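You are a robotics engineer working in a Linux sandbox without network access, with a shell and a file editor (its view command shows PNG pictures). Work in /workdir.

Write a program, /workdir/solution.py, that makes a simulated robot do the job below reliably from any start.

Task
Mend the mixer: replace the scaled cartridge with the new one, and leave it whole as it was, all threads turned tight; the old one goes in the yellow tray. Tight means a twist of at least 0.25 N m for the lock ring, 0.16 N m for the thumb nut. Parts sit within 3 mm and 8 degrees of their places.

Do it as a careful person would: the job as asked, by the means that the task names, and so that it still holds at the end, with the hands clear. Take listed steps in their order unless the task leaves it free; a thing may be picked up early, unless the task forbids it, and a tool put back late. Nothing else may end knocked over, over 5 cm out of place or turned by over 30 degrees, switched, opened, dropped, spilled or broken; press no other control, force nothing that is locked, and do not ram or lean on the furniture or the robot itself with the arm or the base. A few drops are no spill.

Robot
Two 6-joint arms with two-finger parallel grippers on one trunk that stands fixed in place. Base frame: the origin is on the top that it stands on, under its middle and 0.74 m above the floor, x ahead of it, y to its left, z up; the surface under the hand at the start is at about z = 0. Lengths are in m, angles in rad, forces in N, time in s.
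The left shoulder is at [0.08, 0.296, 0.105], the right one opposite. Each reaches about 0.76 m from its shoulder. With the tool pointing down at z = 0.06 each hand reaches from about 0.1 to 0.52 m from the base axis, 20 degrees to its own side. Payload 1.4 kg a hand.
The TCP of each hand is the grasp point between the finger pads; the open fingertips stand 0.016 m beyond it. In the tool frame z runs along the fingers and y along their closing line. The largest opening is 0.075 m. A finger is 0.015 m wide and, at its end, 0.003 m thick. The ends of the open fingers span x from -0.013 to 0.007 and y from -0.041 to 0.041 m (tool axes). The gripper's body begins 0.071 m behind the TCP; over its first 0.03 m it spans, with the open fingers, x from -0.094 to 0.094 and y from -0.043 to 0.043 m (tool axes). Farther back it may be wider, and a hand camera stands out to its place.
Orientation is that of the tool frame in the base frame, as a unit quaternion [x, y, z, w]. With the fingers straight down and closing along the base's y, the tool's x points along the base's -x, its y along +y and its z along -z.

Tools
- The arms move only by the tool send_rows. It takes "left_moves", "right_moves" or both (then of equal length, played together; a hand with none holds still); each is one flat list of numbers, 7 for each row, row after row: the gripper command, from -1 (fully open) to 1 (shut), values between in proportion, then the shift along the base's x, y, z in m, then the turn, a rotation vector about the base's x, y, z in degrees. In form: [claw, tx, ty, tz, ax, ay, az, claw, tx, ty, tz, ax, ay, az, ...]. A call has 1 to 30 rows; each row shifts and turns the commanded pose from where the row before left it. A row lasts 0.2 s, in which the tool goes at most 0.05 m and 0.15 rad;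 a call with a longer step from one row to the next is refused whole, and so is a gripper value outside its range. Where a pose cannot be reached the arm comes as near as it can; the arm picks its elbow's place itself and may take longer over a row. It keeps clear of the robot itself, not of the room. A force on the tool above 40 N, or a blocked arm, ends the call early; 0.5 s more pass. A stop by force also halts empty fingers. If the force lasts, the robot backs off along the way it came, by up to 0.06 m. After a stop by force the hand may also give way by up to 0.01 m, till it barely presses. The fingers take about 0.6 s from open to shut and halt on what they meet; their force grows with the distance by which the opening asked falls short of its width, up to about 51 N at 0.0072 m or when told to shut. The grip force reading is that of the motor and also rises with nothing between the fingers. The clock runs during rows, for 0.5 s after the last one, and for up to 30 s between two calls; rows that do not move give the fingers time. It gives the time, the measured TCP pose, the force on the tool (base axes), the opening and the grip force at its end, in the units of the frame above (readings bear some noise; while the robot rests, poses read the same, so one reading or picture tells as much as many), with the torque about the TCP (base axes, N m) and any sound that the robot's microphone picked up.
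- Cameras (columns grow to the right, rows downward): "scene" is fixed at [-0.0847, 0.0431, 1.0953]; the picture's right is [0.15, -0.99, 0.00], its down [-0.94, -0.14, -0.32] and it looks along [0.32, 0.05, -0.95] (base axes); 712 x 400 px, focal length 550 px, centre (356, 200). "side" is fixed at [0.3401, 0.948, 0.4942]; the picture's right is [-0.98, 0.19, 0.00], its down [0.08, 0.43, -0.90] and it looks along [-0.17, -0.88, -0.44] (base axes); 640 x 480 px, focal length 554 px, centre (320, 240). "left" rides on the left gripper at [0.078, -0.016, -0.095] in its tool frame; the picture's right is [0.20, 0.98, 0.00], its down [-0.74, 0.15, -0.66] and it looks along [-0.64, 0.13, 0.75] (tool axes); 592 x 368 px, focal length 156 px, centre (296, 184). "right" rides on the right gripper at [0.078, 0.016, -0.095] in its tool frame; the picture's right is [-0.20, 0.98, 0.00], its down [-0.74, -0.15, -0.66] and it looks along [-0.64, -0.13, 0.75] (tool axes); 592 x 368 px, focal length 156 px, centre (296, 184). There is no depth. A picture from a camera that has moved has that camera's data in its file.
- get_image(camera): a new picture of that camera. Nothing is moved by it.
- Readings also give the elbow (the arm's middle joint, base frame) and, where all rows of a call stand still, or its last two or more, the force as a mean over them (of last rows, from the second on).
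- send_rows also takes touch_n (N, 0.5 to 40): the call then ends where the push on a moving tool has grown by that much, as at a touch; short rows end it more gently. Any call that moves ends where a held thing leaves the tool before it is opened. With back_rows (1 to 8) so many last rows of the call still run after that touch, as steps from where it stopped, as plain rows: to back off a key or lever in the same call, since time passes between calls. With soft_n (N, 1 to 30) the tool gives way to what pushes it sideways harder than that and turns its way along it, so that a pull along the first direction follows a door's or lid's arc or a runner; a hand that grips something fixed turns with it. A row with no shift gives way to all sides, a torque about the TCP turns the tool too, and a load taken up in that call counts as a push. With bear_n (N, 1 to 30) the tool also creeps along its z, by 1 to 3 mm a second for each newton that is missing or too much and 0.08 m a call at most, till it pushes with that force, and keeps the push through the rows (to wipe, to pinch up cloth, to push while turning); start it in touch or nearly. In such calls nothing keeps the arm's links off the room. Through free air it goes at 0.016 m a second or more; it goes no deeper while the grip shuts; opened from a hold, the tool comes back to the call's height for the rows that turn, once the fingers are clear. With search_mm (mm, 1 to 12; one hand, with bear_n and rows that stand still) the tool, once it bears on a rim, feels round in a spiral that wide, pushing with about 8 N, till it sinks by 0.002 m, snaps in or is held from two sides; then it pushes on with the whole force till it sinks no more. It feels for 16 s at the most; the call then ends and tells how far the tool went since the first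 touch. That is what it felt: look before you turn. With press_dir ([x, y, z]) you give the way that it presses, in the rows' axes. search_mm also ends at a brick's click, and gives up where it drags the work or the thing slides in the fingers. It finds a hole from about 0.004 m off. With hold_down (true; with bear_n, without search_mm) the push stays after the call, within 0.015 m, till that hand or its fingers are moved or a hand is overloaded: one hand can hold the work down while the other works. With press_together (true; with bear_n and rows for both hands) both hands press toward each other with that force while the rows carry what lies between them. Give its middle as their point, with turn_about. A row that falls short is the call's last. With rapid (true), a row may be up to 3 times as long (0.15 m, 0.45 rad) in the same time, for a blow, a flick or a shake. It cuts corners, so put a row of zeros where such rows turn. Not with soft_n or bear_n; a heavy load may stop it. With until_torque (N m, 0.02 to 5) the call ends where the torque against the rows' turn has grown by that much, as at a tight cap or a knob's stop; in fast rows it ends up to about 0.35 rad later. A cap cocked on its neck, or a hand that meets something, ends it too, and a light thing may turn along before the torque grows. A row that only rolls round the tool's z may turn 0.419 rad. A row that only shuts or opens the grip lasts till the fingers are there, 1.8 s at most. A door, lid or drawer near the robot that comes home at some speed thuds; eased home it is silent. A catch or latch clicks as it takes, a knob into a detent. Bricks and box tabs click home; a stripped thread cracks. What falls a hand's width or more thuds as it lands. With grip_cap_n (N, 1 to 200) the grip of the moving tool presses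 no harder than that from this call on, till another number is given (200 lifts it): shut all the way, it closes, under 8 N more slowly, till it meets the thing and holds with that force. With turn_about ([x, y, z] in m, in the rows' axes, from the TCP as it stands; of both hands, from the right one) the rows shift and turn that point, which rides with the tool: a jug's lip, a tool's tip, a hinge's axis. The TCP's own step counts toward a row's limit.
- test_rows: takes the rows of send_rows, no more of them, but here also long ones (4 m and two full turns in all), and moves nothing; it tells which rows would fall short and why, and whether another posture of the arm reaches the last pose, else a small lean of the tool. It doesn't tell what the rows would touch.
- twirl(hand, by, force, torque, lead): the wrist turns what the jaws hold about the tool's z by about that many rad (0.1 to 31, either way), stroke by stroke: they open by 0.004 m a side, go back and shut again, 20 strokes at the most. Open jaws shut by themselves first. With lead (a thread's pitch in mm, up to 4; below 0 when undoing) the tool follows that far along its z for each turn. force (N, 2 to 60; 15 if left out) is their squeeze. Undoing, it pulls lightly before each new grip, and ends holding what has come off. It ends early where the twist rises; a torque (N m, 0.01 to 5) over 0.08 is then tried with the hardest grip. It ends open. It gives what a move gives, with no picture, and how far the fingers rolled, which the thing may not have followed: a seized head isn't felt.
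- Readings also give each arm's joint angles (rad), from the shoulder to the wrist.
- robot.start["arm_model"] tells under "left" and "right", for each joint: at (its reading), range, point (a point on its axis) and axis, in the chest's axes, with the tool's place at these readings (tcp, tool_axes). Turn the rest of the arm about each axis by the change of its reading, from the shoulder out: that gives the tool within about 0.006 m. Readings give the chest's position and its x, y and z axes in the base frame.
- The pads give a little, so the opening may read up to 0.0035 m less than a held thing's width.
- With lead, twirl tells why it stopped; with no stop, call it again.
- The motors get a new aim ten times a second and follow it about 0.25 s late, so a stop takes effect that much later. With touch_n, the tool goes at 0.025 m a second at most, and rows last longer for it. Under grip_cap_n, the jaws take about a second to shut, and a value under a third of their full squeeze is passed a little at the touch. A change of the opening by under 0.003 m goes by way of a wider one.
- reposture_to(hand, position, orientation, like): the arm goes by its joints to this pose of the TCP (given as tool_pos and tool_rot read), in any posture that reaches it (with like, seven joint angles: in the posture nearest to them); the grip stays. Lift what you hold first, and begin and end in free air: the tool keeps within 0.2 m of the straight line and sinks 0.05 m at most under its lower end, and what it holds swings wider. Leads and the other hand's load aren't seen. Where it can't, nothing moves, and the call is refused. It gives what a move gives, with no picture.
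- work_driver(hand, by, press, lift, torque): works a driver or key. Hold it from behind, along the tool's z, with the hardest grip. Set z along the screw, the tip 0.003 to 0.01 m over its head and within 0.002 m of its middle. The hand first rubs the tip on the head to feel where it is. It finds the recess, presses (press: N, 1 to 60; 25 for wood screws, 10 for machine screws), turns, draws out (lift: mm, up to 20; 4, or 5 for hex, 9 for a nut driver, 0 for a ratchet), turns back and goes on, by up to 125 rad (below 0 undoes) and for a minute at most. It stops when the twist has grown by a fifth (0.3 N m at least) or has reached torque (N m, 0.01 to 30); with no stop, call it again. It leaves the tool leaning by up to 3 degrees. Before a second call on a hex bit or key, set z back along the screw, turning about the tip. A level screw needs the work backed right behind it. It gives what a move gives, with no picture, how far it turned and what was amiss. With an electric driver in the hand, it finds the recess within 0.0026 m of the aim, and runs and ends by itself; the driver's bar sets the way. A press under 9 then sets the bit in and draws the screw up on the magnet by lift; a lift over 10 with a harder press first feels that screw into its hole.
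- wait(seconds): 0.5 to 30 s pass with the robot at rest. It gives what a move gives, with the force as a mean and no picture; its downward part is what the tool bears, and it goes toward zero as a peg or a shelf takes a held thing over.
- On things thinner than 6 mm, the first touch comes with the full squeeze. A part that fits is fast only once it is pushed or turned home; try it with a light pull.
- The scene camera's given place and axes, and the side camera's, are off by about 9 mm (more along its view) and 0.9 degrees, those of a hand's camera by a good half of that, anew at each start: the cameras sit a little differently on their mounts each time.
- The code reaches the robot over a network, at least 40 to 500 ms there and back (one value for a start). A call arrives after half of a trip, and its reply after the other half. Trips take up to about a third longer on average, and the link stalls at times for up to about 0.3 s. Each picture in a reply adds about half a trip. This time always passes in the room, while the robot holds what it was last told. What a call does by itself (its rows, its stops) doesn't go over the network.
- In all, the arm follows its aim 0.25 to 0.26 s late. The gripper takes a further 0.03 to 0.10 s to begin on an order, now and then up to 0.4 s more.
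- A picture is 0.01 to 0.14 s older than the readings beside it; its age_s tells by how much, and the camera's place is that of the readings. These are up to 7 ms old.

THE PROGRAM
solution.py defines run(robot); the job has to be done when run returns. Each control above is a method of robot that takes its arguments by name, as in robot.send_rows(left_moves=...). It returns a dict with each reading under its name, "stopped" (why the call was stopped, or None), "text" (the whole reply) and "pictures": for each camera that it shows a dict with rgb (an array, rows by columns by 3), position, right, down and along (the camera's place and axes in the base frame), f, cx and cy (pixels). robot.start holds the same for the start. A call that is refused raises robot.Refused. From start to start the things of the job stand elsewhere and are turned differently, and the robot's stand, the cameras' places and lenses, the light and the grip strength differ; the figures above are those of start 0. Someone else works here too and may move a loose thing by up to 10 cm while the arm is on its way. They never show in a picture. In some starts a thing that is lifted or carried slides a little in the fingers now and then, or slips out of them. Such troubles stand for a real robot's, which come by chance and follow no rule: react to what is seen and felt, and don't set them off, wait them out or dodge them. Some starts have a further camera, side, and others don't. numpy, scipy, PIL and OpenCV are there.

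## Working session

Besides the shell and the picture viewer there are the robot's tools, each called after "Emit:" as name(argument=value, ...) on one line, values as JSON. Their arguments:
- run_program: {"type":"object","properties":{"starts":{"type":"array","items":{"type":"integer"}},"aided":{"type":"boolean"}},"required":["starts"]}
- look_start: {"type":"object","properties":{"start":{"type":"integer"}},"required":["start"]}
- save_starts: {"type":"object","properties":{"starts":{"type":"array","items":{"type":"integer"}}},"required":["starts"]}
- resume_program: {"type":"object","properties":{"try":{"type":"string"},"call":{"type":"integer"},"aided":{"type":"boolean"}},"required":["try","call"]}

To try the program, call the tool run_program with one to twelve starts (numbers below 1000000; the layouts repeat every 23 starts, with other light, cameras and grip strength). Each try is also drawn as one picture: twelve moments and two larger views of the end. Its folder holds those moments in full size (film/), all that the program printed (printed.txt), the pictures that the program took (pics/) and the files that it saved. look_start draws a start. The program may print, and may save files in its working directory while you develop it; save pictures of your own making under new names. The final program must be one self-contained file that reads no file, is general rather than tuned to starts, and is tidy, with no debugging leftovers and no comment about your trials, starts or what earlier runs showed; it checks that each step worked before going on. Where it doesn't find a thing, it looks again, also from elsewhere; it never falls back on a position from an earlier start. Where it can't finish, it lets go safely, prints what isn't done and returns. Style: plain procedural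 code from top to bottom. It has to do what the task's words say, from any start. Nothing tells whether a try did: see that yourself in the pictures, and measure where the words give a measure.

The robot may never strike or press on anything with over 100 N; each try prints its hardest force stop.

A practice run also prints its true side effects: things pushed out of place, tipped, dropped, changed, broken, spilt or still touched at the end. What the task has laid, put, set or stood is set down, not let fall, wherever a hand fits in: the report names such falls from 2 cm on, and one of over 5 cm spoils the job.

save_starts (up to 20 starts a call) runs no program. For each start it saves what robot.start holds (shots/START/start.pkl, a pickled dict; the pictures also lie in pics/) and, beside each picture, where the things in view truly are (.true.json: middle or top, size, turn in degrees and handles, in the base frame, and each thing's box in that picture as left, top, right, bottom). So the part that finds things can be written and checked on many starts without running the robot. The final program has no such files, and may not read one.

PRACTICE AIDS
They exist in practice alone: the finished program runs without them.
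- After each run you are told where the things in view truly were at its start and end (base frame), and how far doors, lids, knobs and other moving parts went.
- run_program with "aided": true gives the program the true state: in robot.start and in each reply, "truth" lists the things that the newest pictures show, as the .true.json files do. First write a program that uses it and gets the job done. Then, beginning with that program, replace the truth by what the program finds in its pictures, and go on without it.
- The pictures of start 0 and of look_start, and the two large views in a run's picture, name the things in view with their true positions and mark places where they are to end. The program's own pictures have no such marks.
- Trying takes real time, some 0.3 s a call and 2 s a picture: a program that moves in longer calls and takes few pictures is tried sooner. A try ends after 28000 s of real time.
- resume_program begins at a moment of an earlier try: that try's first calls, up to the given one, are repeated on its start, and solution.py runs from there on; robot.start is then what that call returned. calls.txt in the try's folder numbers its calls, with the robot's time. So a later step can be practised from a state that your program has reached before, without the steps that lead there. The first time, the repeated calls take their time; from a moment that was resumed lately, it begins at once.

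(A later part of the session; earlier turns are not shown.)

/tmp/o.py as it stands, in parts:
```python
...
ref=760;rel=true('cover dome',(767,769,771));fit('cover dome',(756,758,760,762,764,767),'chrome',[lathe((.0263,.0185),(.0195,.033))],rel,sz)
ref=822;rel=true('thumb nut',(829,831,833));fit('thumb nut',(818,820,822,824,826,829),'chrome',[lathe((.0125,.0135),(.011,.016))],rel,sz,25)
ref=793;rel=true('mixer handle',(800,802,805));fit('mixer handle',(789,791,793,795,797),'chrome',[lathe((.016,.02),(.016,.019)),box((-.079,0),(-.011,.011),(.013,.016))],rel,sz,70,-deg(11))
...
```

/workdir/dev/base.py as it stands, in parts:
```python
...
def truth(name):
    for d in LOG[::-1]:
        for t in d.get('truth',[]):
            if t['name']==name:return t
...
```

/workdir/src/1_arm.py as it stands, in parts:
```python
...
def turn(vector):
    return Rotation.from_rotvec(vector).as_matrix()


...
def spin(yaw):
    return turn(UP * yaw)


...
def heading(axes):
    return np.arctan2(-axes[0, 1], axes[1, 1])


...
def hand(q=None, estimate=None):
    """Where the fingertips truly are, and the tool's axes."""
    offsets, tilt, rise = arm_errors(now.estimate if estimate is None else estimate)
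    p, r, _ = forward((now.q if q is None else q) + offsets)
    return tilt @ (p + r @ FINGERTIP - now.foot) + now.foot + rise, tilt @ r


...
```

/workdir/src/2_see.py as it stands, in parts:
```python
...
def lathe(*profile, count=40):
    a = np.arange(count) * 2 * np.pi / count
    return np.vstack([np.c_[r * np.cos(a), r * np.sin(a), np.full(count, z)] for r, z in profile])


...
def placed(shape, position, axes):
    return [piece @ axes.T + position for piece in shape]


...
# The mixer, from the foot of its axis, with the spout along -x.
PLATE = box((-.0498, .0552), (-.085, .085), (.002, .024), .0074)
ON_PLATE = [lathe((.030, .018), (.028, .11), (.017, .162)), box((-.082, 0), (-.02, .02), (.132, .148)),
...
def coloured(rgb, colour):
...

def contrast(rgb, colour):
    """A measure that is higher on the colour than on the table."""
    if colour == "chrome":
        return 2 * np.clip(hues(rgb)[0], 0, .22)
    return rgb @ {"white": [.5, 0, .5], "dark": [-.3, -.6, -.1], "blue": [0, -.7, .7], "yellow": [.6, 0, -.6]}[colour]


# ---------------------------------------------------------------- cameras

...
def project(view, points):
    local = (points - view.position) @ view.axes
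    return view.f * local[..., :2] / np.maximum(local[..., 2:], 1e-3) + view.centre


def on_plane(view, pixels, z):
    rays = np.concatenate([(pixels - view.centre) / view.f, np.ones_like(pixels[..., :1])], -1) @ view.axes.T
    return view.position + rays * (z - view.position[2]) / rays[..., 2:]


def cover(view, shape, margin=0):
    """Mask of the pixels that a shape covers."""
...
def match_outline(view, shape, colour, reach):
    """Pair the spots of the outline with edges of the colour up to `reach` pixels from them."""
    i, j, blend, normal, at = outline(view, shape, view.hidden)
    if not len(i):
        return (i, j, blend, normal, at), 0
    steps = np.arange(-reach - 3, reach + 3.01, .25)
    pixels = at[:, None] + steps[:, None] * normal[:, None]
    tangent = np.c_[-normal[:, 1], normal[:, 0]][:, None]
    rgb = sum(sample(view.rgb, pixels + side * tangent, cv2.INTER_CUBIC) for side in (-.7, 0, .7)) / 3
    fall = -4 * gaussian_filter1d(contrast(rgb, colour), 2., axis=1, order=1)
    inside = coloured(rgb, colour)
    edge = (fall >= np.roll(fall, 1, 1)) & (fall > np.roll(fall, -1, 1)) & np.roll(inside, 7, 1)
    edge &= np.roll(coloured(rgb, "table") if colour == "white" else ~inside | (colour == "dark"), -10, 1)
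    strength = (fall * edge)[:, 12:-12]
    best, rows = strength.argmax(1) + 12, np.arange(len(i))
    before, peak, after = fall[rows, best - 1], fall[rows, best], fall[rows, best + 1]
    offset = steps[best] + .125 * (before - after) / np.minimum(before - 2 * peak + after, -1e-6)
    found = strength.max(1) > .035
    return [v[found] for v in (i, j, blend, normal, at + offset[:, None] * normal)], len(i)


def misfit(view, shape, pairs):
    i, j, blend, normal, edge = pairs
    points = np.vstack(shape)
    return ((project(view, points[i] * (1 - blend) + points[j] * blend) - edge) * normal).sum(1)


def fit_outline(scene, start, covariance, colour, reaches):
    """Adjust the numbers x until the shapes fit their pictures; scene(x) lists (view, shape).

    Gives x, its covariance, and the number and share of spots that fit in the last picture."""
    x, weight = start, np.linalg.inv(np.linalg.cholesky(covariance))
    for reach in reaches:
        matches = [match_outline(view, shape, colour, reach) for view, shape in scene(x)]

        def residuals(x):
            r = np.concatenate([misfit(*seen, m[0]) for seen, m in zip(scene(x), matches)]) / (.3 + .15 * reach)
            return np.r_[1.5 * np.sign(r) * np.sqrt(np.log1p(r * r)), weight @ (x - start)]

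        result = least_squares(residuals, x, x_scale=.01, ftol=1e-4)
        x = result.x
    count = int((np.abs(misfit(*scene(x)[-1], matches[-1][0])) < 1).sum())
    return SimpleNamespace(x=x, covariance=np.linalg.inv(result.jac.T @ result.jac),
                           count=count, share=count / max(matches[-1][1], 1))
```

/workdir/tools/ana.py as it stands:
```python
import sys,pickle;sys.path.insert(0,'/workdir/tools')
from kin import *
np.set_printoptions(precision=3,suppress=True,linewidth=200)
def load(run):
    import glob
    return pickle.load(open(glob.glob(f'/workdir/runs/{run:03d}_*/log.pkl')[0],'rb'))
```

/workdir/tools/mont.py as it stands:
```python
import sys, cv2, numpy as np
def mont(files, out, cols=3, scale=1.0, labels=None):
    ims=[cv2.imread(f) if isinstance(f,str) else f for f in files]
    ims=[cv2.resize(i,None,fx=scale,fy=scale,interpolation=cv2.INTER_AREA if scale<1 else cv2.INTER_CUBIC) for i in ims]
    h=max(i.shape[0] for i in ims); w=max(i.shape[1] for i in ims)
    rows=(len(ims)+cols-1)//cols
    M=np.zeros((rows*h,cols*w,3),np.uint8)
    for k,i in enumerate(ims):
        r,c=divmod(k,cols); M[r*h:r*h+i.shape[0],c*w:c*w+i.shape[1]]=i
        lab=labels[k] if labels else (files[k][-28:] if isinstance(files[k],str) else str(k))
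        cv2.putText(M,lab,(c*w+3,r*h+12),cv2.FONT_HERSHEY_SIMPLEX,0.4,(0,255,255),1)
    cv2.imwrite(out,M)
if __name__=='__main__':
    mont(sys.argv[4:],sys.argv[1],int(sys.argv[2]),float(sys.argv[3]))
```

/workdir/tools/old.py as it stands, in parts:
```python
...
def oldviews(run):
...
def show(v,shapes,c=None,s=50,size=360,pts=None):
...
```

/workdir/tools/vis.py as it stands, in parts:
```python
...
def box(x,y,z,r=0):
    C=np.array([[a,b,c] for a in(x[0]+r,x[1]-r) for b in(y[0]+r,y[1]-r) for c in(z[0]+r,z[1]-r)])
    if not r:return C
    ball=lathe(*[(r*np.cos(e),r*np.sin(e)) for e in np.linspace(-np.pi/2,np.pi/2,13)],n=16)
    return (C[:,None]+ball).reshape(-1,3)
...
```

View /workdir/v/a.png

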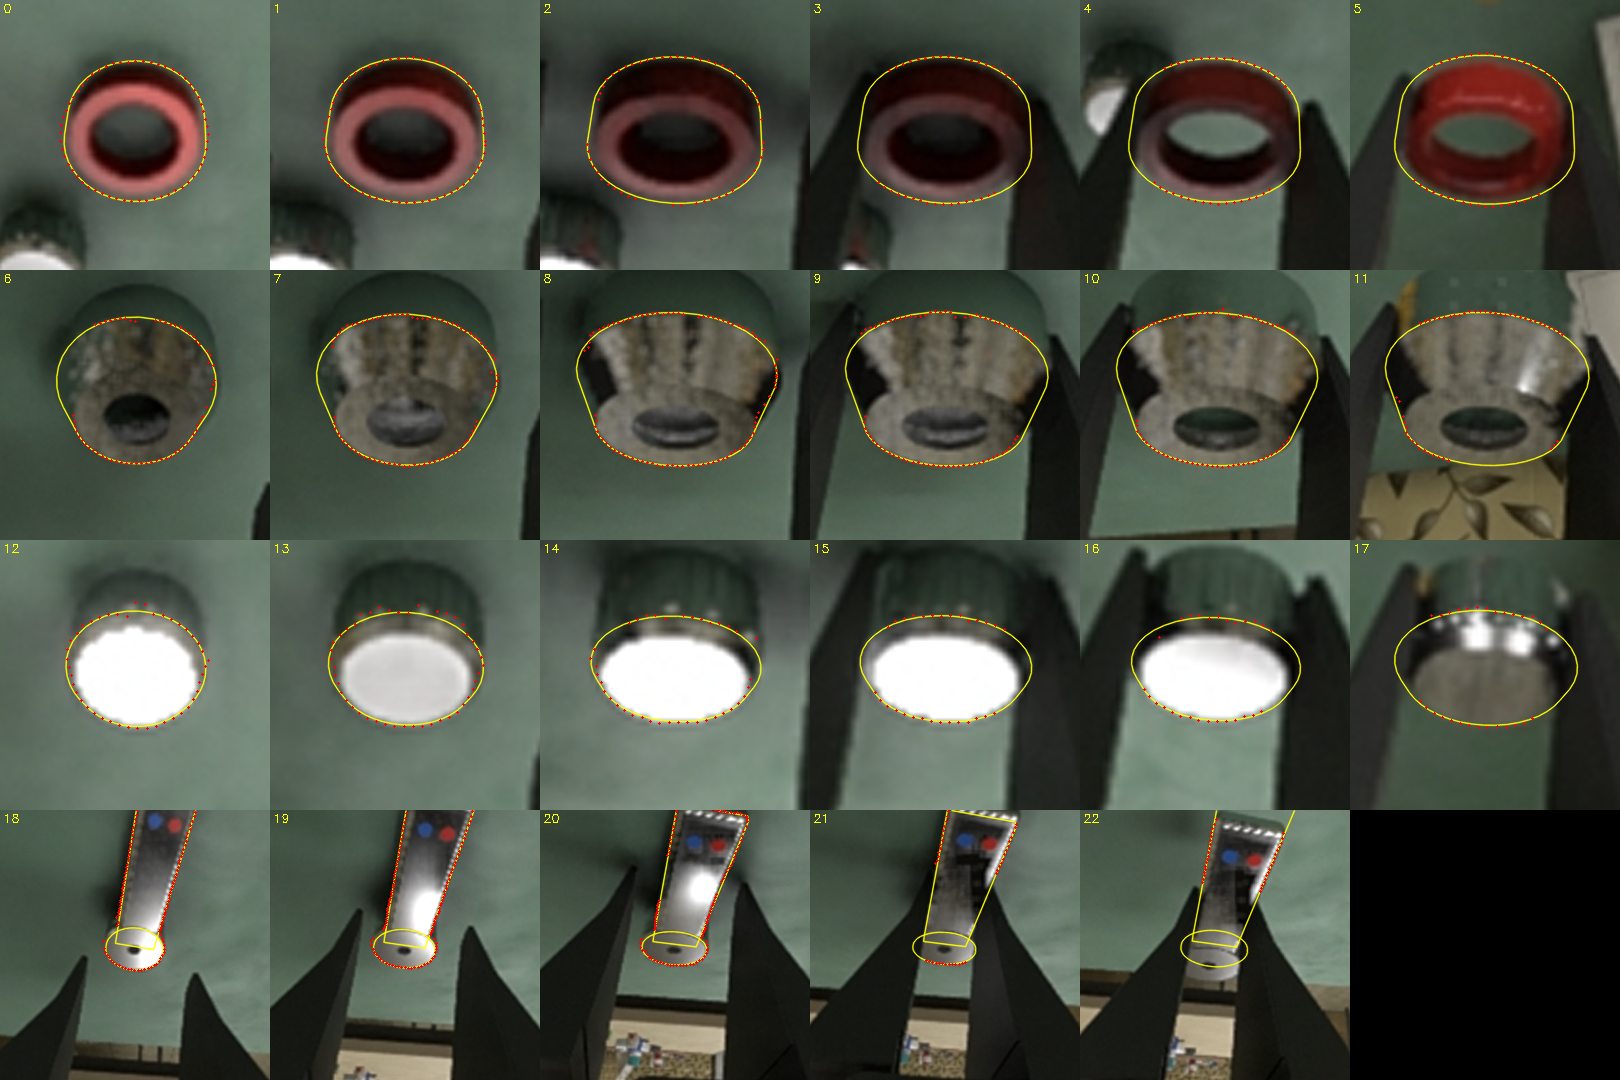

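```bash
cd /workdir; python3 - <<'E'
s=open('/workdir/src/2_see.py').read()
a=s.index('def contrast(');b=s.index('# ---------------------------------------------------------------- cameras')
s=s[:a]+'''def edge_strength(slope, colour):
    """How strongly a change of the channels speaks for leaving the colour."""
    if colour == "chrome":
        return np.linalg.norm(slope, axis=-1)
    return slope @ {"white": [-.5, 0, -.5], "dark": [.3, .6, .1], "blue": [0, .7, -.7], "yellow": [-.6, 0, .6]}[colour]


'''+s[b:]
s=s.replace('fall = -4 * gaussian_filter1d(contrast(rgb, colour), 2., axis=1, order=1)','fall = edge_strength(4 * gaussian_filter1d(rgb, 2., axis=1, order=1), colour)')
open('/workdir/src/2_see.py','w').write(s)
E
sed -i 's/\[lathe((.0125,.0135),(.011,.016))\]/[lathe((.0105,.0158),(.0105,.016))]/; s/.0148/.0145/g' /tmp/o.py; python3 /tmp/o.py | tr -s ' '
```

```text
limit collar TRUE part rel hand (outward, side, up) [ 2.8 0.1 -1.7 0.7] [0.1 0.1 0.1 0.5]
 726 [ 1.6 -0.5 0.7] scale 0.000 50 0.91 | 726 [ 3.3 -0.2 -1.7] scale 0.020 50 0.91 |
 728 [ 1.7 0.4 -0.4] scale 0.000 49 0.83 | 728 [ 3. 0.6 -1.7] scale 0.015 48 0.81 |
 730 [ 1.8 -0.1 -0.2] scale 0.000 40 0.62 | 730 [ 3.5 0.1 -1.7] scale 0.020 41 0.64 |
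 732 [ 1.8 -0.1 -1. ] scale -0.000 35 0.95 | 732 [ 2.6 0. -1.7] scale 0.009 36 0.97 |
 734 [ 1. -0.2 -0.3] scale -0.000 36 0.97 | 734 [ 2.7 0.1 -1.7] scale 0.021 36 0.97 |
 737 [ 0.8 0.3 -0.4] scale 0.000 37 1.0 | 737 [ 2.3 0.5 -1.7] scale 0.018 37 1.0 |
cover dome TRUE part rel hand (outward, side, up) [ 1. -0. -3.8 0.7] [0.4 0.3 0.3 0.5]
 756 [ 0.6 1. -4.7] scale -0.000 52 0.55 | 756 [-0.2 0.9 -3.8] scale -0.010 53 0.57 |
 758 [ 0.9 0.2 -4.6] scale -0.000 70 0.69 | 758 [-0. 0. -3.8] scale -0.011 71 0.7 |
 760 [ 1.6 0.7 -4.7] scale 0.000 78 0.71 | 760 [ 0.2 0.5 -3.8] scale -0.017 77 0.7 |
 762 [ 1.8 0. -4.3] scale -0.000 68 0.87 | 762 [ 1. -0.1 -3.8] scale -0.010 68 0.87 |
 764 [ 1.5 0.1 -4.2] scale 0.000 70 0.9 | 764 [ 0.9 -0. -3.8] scale -0.008 69 0.88 |
 767 [ 1.1 0.2 -4. ] scale -0.000 42 0.55 | 767 [ 0.6 -0. -3.8] scale -0.008 43 0.55 |
thumb nut TRUE part rel hand (outward, side, up) [ 2.8 -0. -3.1 0. ] [0.1 0.4 0.3 0. ]
 818 [-13.7 -1.5 16.9] scale 0.000 35 0.81 | 818 [ 2.1 1. -3.1] scale 0.140 31 0.76 |
 820 [-14.3 -2.5 12.5] scale 0.000 39 0.87 | 820 [ 1.8 -0.1 -3.1] scale 0.138 33 0.77 |
 822 [-15.3 -2.1 9.2] scale 0.000 39 0.83 | 822 [ 5. 0.7 -3.1] scale 0.055 27 0.68 |
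 824 [-18.6 -3.2 11.4] scale 0.000 28 1.0 | 824 [ 0.1 -0.9 -3.1] scale 0.046 15 0.52 |
 826 [-18.7 -2.3 11. ] scale 0.000 25 0.86 | 826 [ 4.8 0.1 -3.1] scale 0.049 19 0.66 |
 829 [-15.6 -2.3 8. ] scale 0.000 21 0.72 | 829 [ 2.7 0.1 -3.1] scale -0.004 16 0.5 |
mixer handle TRUE part rel hand (outward, side, up) [31.2 0.7 -6.6 1.3] [0.3 0.2 0.2 0.5]
 789 [37.6 0.8 -3. ] scale -0.000 [ 0.1 -12.2] 129 0.93 | 789 [42.4 1.2 -6.6] scale 0.033 [ 0.1 -12.3] 128 0.93 |
 791 [38.1 -0. -2. ] scale -0.000 [ -0.4 -11.3] 126 0.92 | 791 [47. 0.8 -6.6] scale 0.061 [ -0.4 -11.5] 126 0.92 |
 793 [39.2 0. -1.5] scale -0.000 [ -0.1 -11.3] 108 0.82 | 793 [53.7 1.5 -6.6] scale 0.098 [ -0.2 -11.6] 106 0.81 |
 795 [38.7 -0.5 -1.6] scale -0.000 [ -1.3 -12.1] 58 0.84 | 795 [54.3 1.4 -6.6] scale 0.071 [ -0.4 -10.3] 37 0.61 |
 797 [29.6 0.2 -4.9] scale 0.000 [ -1.2 -12.3] 31 0.39 | 797 [28.7 0.6 -6.6] scale 0.008 [ -0.9 -11.7] 30 0.34 |
```

View /workdir/v/a.png

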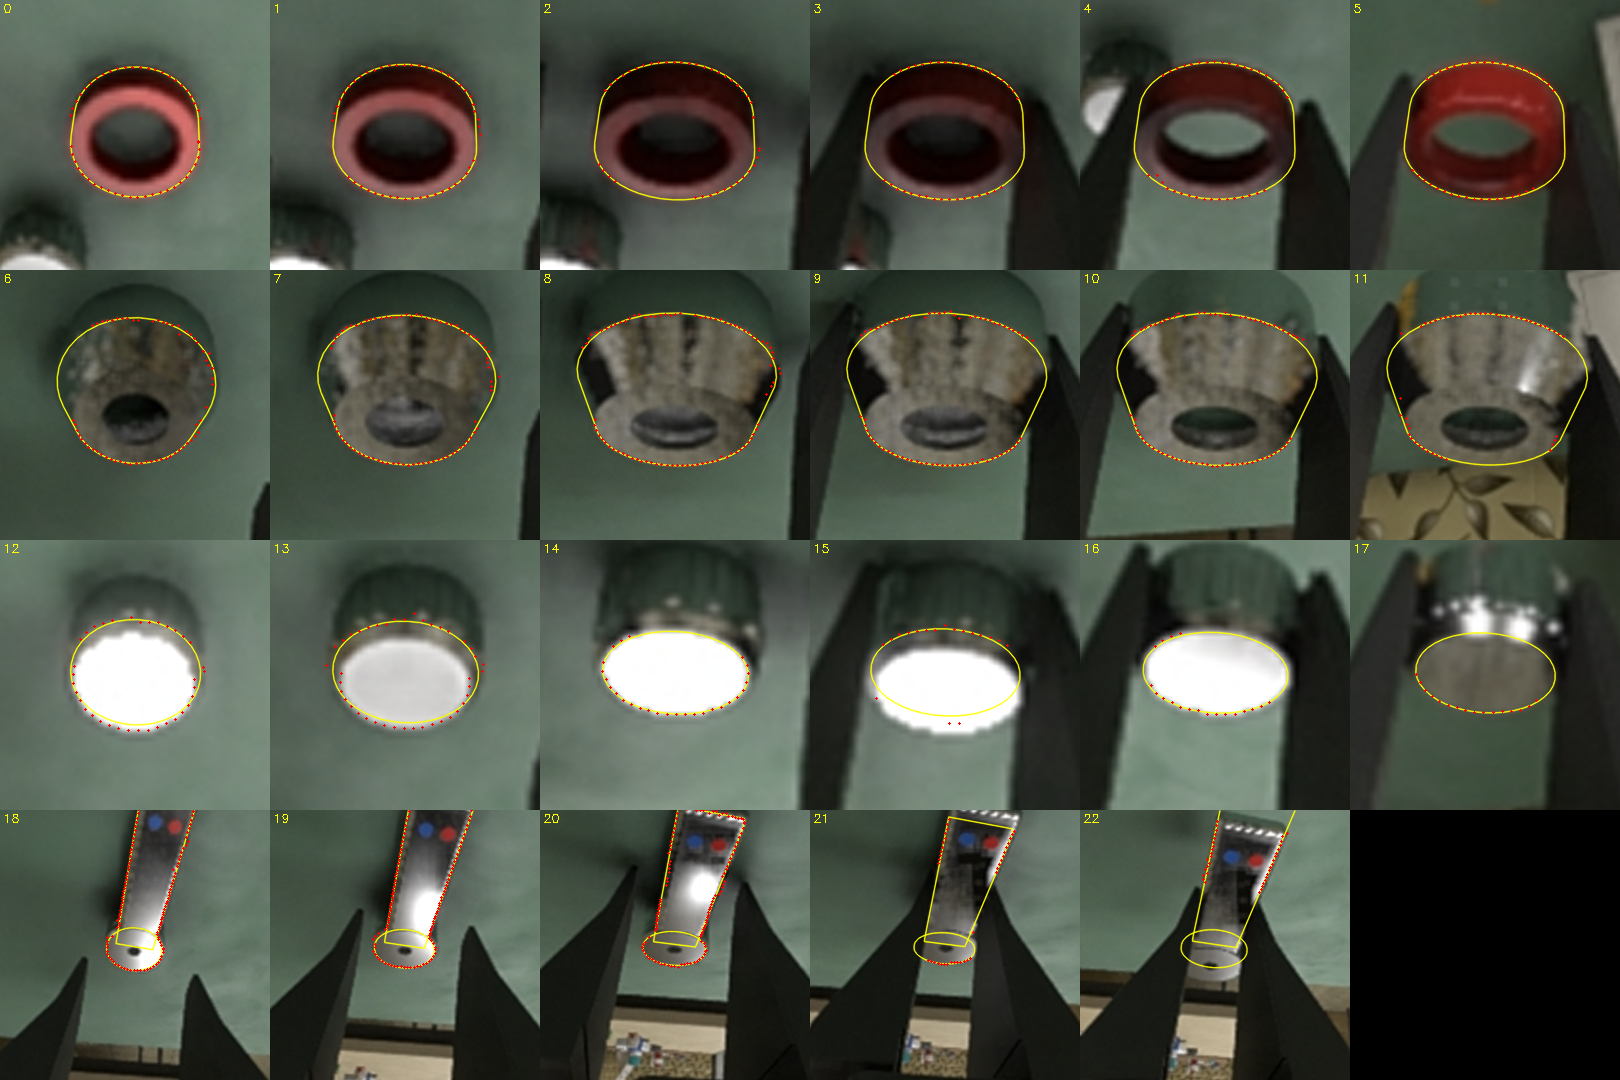

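```bash
cd /workdir; cat > /tmp/o.py <<'E'
exec(open('/workdir/tools/old.py').read())
V=oldviews(23);ims=[]
v=V[829];p,R=v.hand;rel=R.T@spin(heading(R))@[.0028,0,-.0031];Q=R.T@spin(heading(R))
for n in (822,824,826,829,831,833,835,839):
    v=V[n];p,R=v.hand;sh=placed([lathe((.0105,.016)),lathe((.0125,0),(.0125,.014))],p+R@rel,R@Q)
    c=project(V[829],V[829].hand[0]+[0,0,.007]);ims.append(show(v,[sh],c,22,440))
mont(ims,'v/a.png',4)
E
python3 /tmp/o.py
```

```text
(no output)
```

View /workdir/v/a.png

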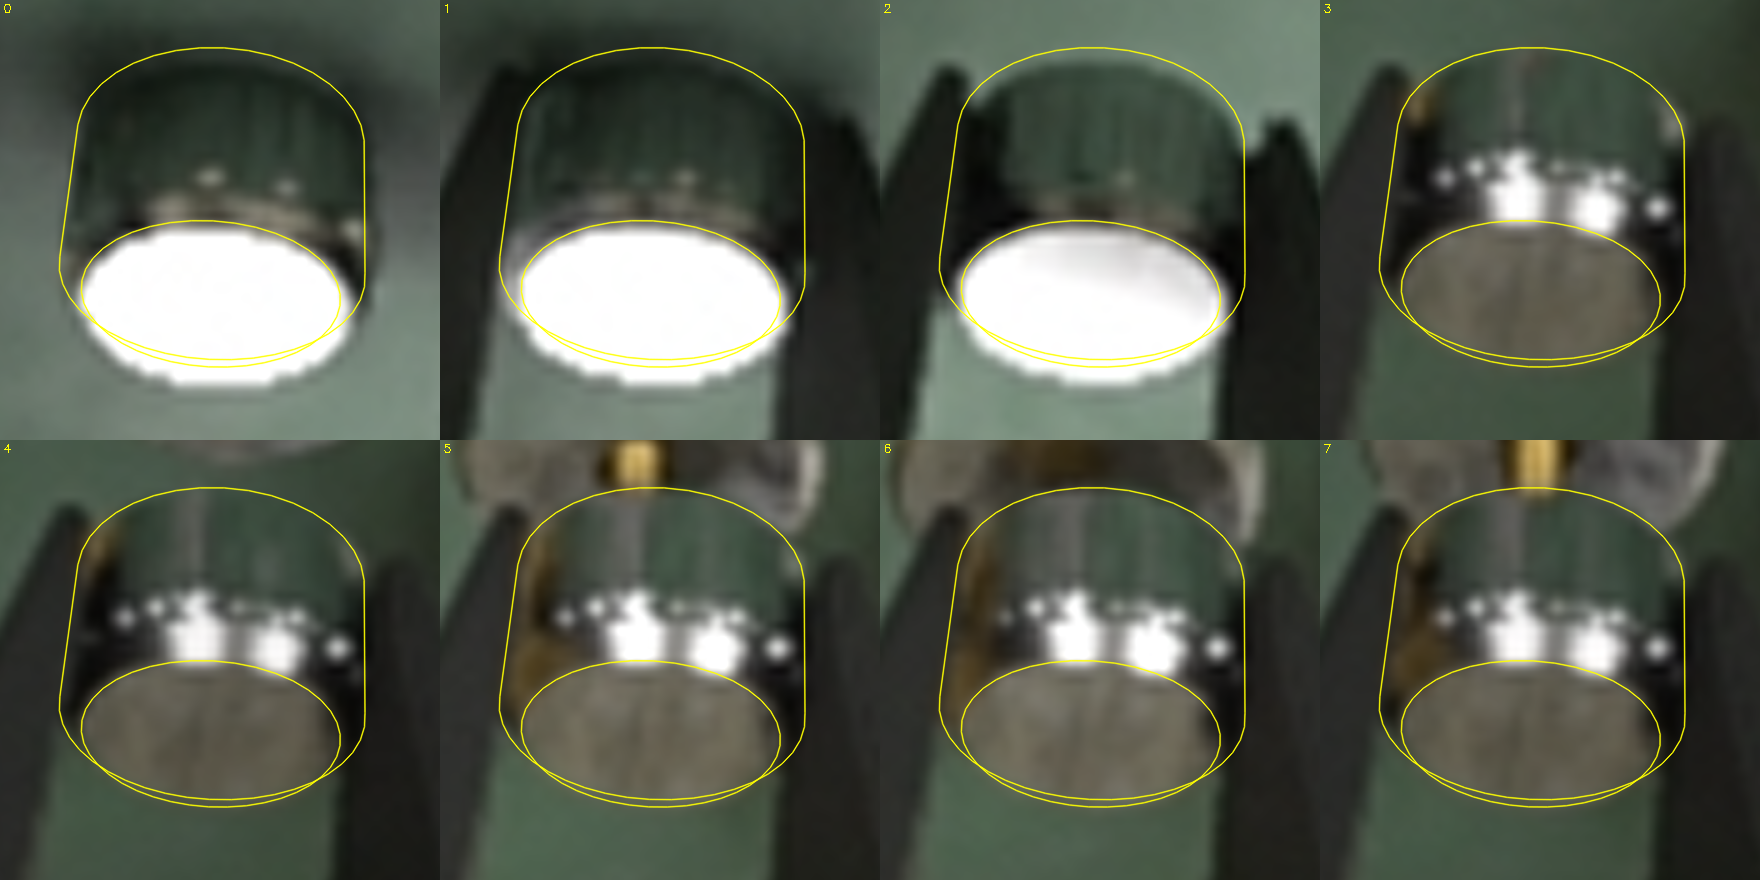

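```bash
cd /workdir; cat > /tmp/o.py <<'E'
exec(open('/workdir/tools/old.py').read())
V=oldviews(22);V.update(oldviews(15));ims=[]
S=[lathe((.016,0),(.016,.02)),box((-.08,0),(-.011,.011),(.013,.02))]
for n in (789,791,793,795,797,800,805,810,813,232,234,216):
    v=V[n];p,R=v.hand;t=v.truth['mixer handle'];Q=spin(deg(t['yaw']+90))@turn([0,-deg(t['tilt']),0]);o=np.array(t['centre'])-Q@[-.032,0,.01]+[.0007,.0006,.0012]
    print(n,t['centre'],t['yaw'],t['tilt'],((o-p)@Q*1000).round(1))
    c=project(v,o+Q@[-.03,0,.018]);ims.append(show(v,[placed(S,o,Q)],c,65,440))
mont(ims,'v/a.png',4)
E
python3 /tmp/o.py
```

```text
789 [0.106, 0.579, 0.007] -10.0 11 [ 17.   -2.  -56.8]
791 [0.106, 0.579, 0.007] -10.0 11 [ 23.5  -1.4 -28.3]
793 [0.106, 0.579, 0.007] -10.0 11 [30.1 -1.1 -6.6]
795 [0.106, 0.579, 0.007] -10.0 11 [28.5 -0.8 -6.2]
797 [0.107, 0.581, 0.05] -10.0 11 [28.7 -0.3 -7. ]
800 [0.339, 0.154, 0.195] -90.0 2 [31.   0.8 -6.2]
805 [0.309, 0.15, 0.176] -90.0 1 [31.6  0.7 -6.6]
810 [0.308, 0.15, 0.136] -90.0 1 [31.2  0.3 -6.2]
813 [0.308, 0.15, 0.134] -90.0 4 [ 27.   -0.3 -63.4]
232 [0.308, 0.15, 0.134] -90.0 4 [ -1.4   0.9 -62. ]
234 [0.308, 0.15, 0.134] -90.0 4 [  2.    2.2 -42.7]
216 [0.308, 0.15, 0.134] -90.0 4 [ 29.3   2.8 -74.3]
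```

View /workdir/v/a.png

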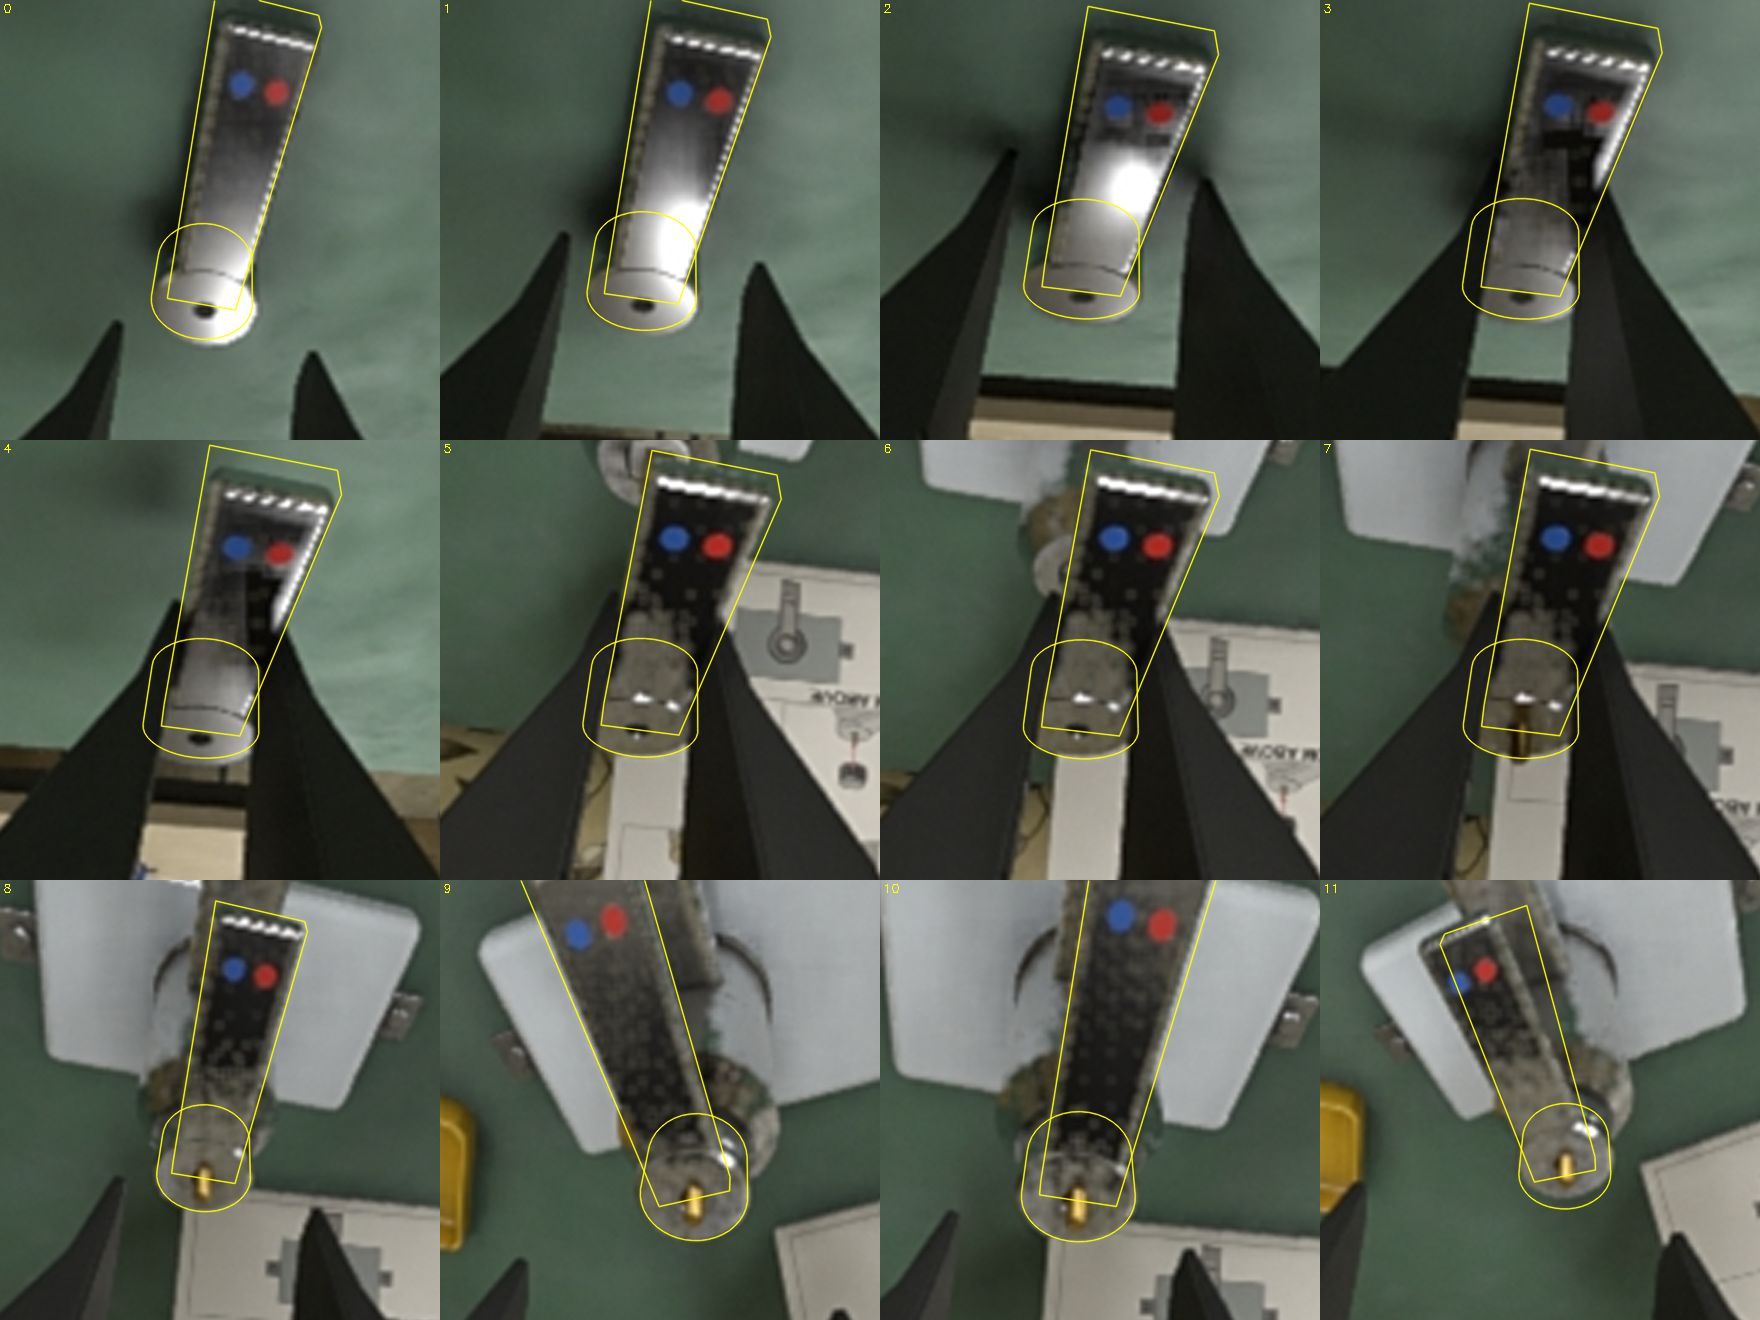

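```bash
cd /workdir; python3 - <<'E'
s=open('/workdir/src/2_see.py').read()
a=s.index('def fit_outline(')
s=s[:a]+'''def fit_outline(scene, start, covariance, reaches):
    """Adjust the numbers x until shapes fit their pictures; scene(x) lists (view, shape, colour).

    Gives x, its covariance, and the number and share of the visible spots that fit."""
    x, weight = start, np.linalg.inv(np.linalg.cholesky(covariance))
    for reach in reaches:
        matches = [match_outline(*seen, reach) for seen in scene(x)]

        def misfits(x):
            return np.concatenate([misfit(view, shape, m[0]) for (view, shape, _), m in zip(scene(x), matches)])

        def residuals(x):
            r = misfits(x) / (.3 + .15 * reach)
            return np.r_[1.5 * np.sign(r) * np.sqrt(np.log1p(r * r)), weight @ (x - start)]

        result = least_squares(residuals, x, x_scale=.01, ftol=1e-4)
        x = result.x
    count = int((np.abs(misfits(x)) < 1).sum())
    return SimpleNamespace(x=x, covariance=np.linalg.inv(result.jac.T @ result.jac),
                           count=count, share=count / max(sum(m[1] for m in matches), 1))
'''
s=s.replace('''    if colour == "chrome":
        return np.linalg.norm(slope''','''    if colour in ("chrome", "red"):
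        return np.linalg.norm(slope''').replace('(.002, .024), .0074)','(.0008, .0228), .0074)')
open('/workdir/src/2_see.py','w').write(s)
E
cat > /tmp/o.py <<'E'
exec(open('/workdir/tools/old.py').read())
V=oldviews(22);V.update(oldviews(15));ims=[]
def tp(v):
    t=v.truth['mixer handle'];Q=spin(deg(t['yaw']+90))@turn([0,-deg(t['tilt']),0]);return np.array(t['centre'])-Q@[-.032,0,.01]+[.0007,.0006,.0012],Q
ns=(789,791,793,795,797,800,805,810,813,232,234)
for n in ns:
    v=V[n];o,Q=tp(v);out=[]
    for col in('blue','red'):
        m=coloured(v.rgb,col)&(cover(v,placed([box((-.075,-.04),(-.015,.015),(.02,.02))],o,Q))>0)
        px=np.argwhere(m)[:,::-1].astype(float)
        if not len(px):continue
        l=SimpleNamespace(**{**vars(v),'position':(v.position-o)@Q,'axes':Q.T@v.axes});P=on_plane(l,px,.02);out+=[P.mean(0)[:2]*1000,P.std(0)[:2]*2000]
    print(n,np.round(out,1).tolist())
def face(d):return [([lathe((d[0],.0197),(d[0],.0198)),box((d[1],0),(-d[2],d[2]),(d[3],.019))],'chrome'),([lathe((d[4],.0201),count=16)+[d[5],d[6],0]],'blue'),([lathe((d[4],.0201),count=16)+[d[5],-d[6],0]],'red')]
d0=np.array([.0155,-.079,.011,.018,.0026,-.06,-.004])
def scene(x):
    S=[]
    for k,n in enumerate(ns):
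        o,Q=tp(V[n]);e=x[7+3*k:10+3*k];S+=[(V[n],placed(sh,o+Q@[e[0],e[1],0],Q@spin(e[2])),c) for sh,c in face(x)]
    return S
for sgn in(1,-1):
    o=fit_outline(scene,np.r_[d0*[1,1,1,1,1,1,sgn],np.zeros(3*len(ns))],np.diag(np.r_[[.002]*7,[.001,.001,.02]*len(ns)]**2),(4,2,1.5));print((o.x[:7]*1000).round(1),o.count,o.share,(o.x[7:].reshape(-1,3)*1000).round(1).tolist())
E
python3 /tmp/o.py
```

```text
789 [[-66.1, -2.5], [2.6, 2.7], [-66.1, 5.3], [2.7, 2.6]]
791 [[-66.2, -2.7], [2.9, 2.9], [-66.1, 5.2], [2.9, 2.8]]
793 [[-66.3, -3.0], [2.8, 2.6], [-66.2, 4.7], [2.7, 2.5]]
795 [[-66.0, -3.2], [3.0, 2.7], [-66.3, 4.5], [2.8, 2.5]]
797 [[-65.8, -3.4], [3.1, 2.7], [-66.1, 4.3], [2.8, 2.5]]
800 [[-68.3, -4.6], [3.5, 3.4], [-68.2, 3.4], [3.8, 3.5]]
805 [[-68.0, -4.4], [3.6, 3.4], [-67.7, 3.7], [3.8, 3.5]]
810 [[-68.3, -4.0], [3.5, 3.4], [-67.9, 4.1], [3.8, 3.4]]
813 [[-68.4, -3.8], [3.3, 3.2], [-68.5, 4.0], [3.3, 3.4]]
232 [[-68.3, -4.1], [2.5, 2.6], [-68.4, 3.9], [2.5, 2.8]]
234 [[-68.1, -4.5], [2.7, 2.6], [-68.1, 3.6], [2.7, 2.8]]
[ 16.5 -78.7  10.3  17.1   2.6 -60.   -4. ] 692 0.4650537634408602 [[1.3, 1.0, 1.7], [1.8, 0.0, -9.9], [3.3, 0.0, -4.2], [3.3, -0.2, -7.0], [3.2, -0.4, -4.9], [0.6, -1.3, -10.0], [0.9, 0.2, 1.1], [0.8, -0.3, 7.5], [0.2, 0.3, 2.1], [0.0, 0.2, 9.9], [0.2, 0.0, 7.1]]
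[ 16.5 -78.7  10.3  17.1   2.6 -60.    4. ] 692 0.4650537634408602 [[1.3, 1.0, 1.7], [1.8, 0.0, -9.9], [3.3, 0.0, -4.2], [3.3, -0.2, -7.0], [3.2, -0.4, -4.9], [0.6, -1.3, -10.0], [0.9, 0.2, 1.1], [0.8, -0.3, 7.5], [0.2, 0.3, 2.1], [0.0, 0.2, 9.9], [0.2, 0.0, 7.1]]
```

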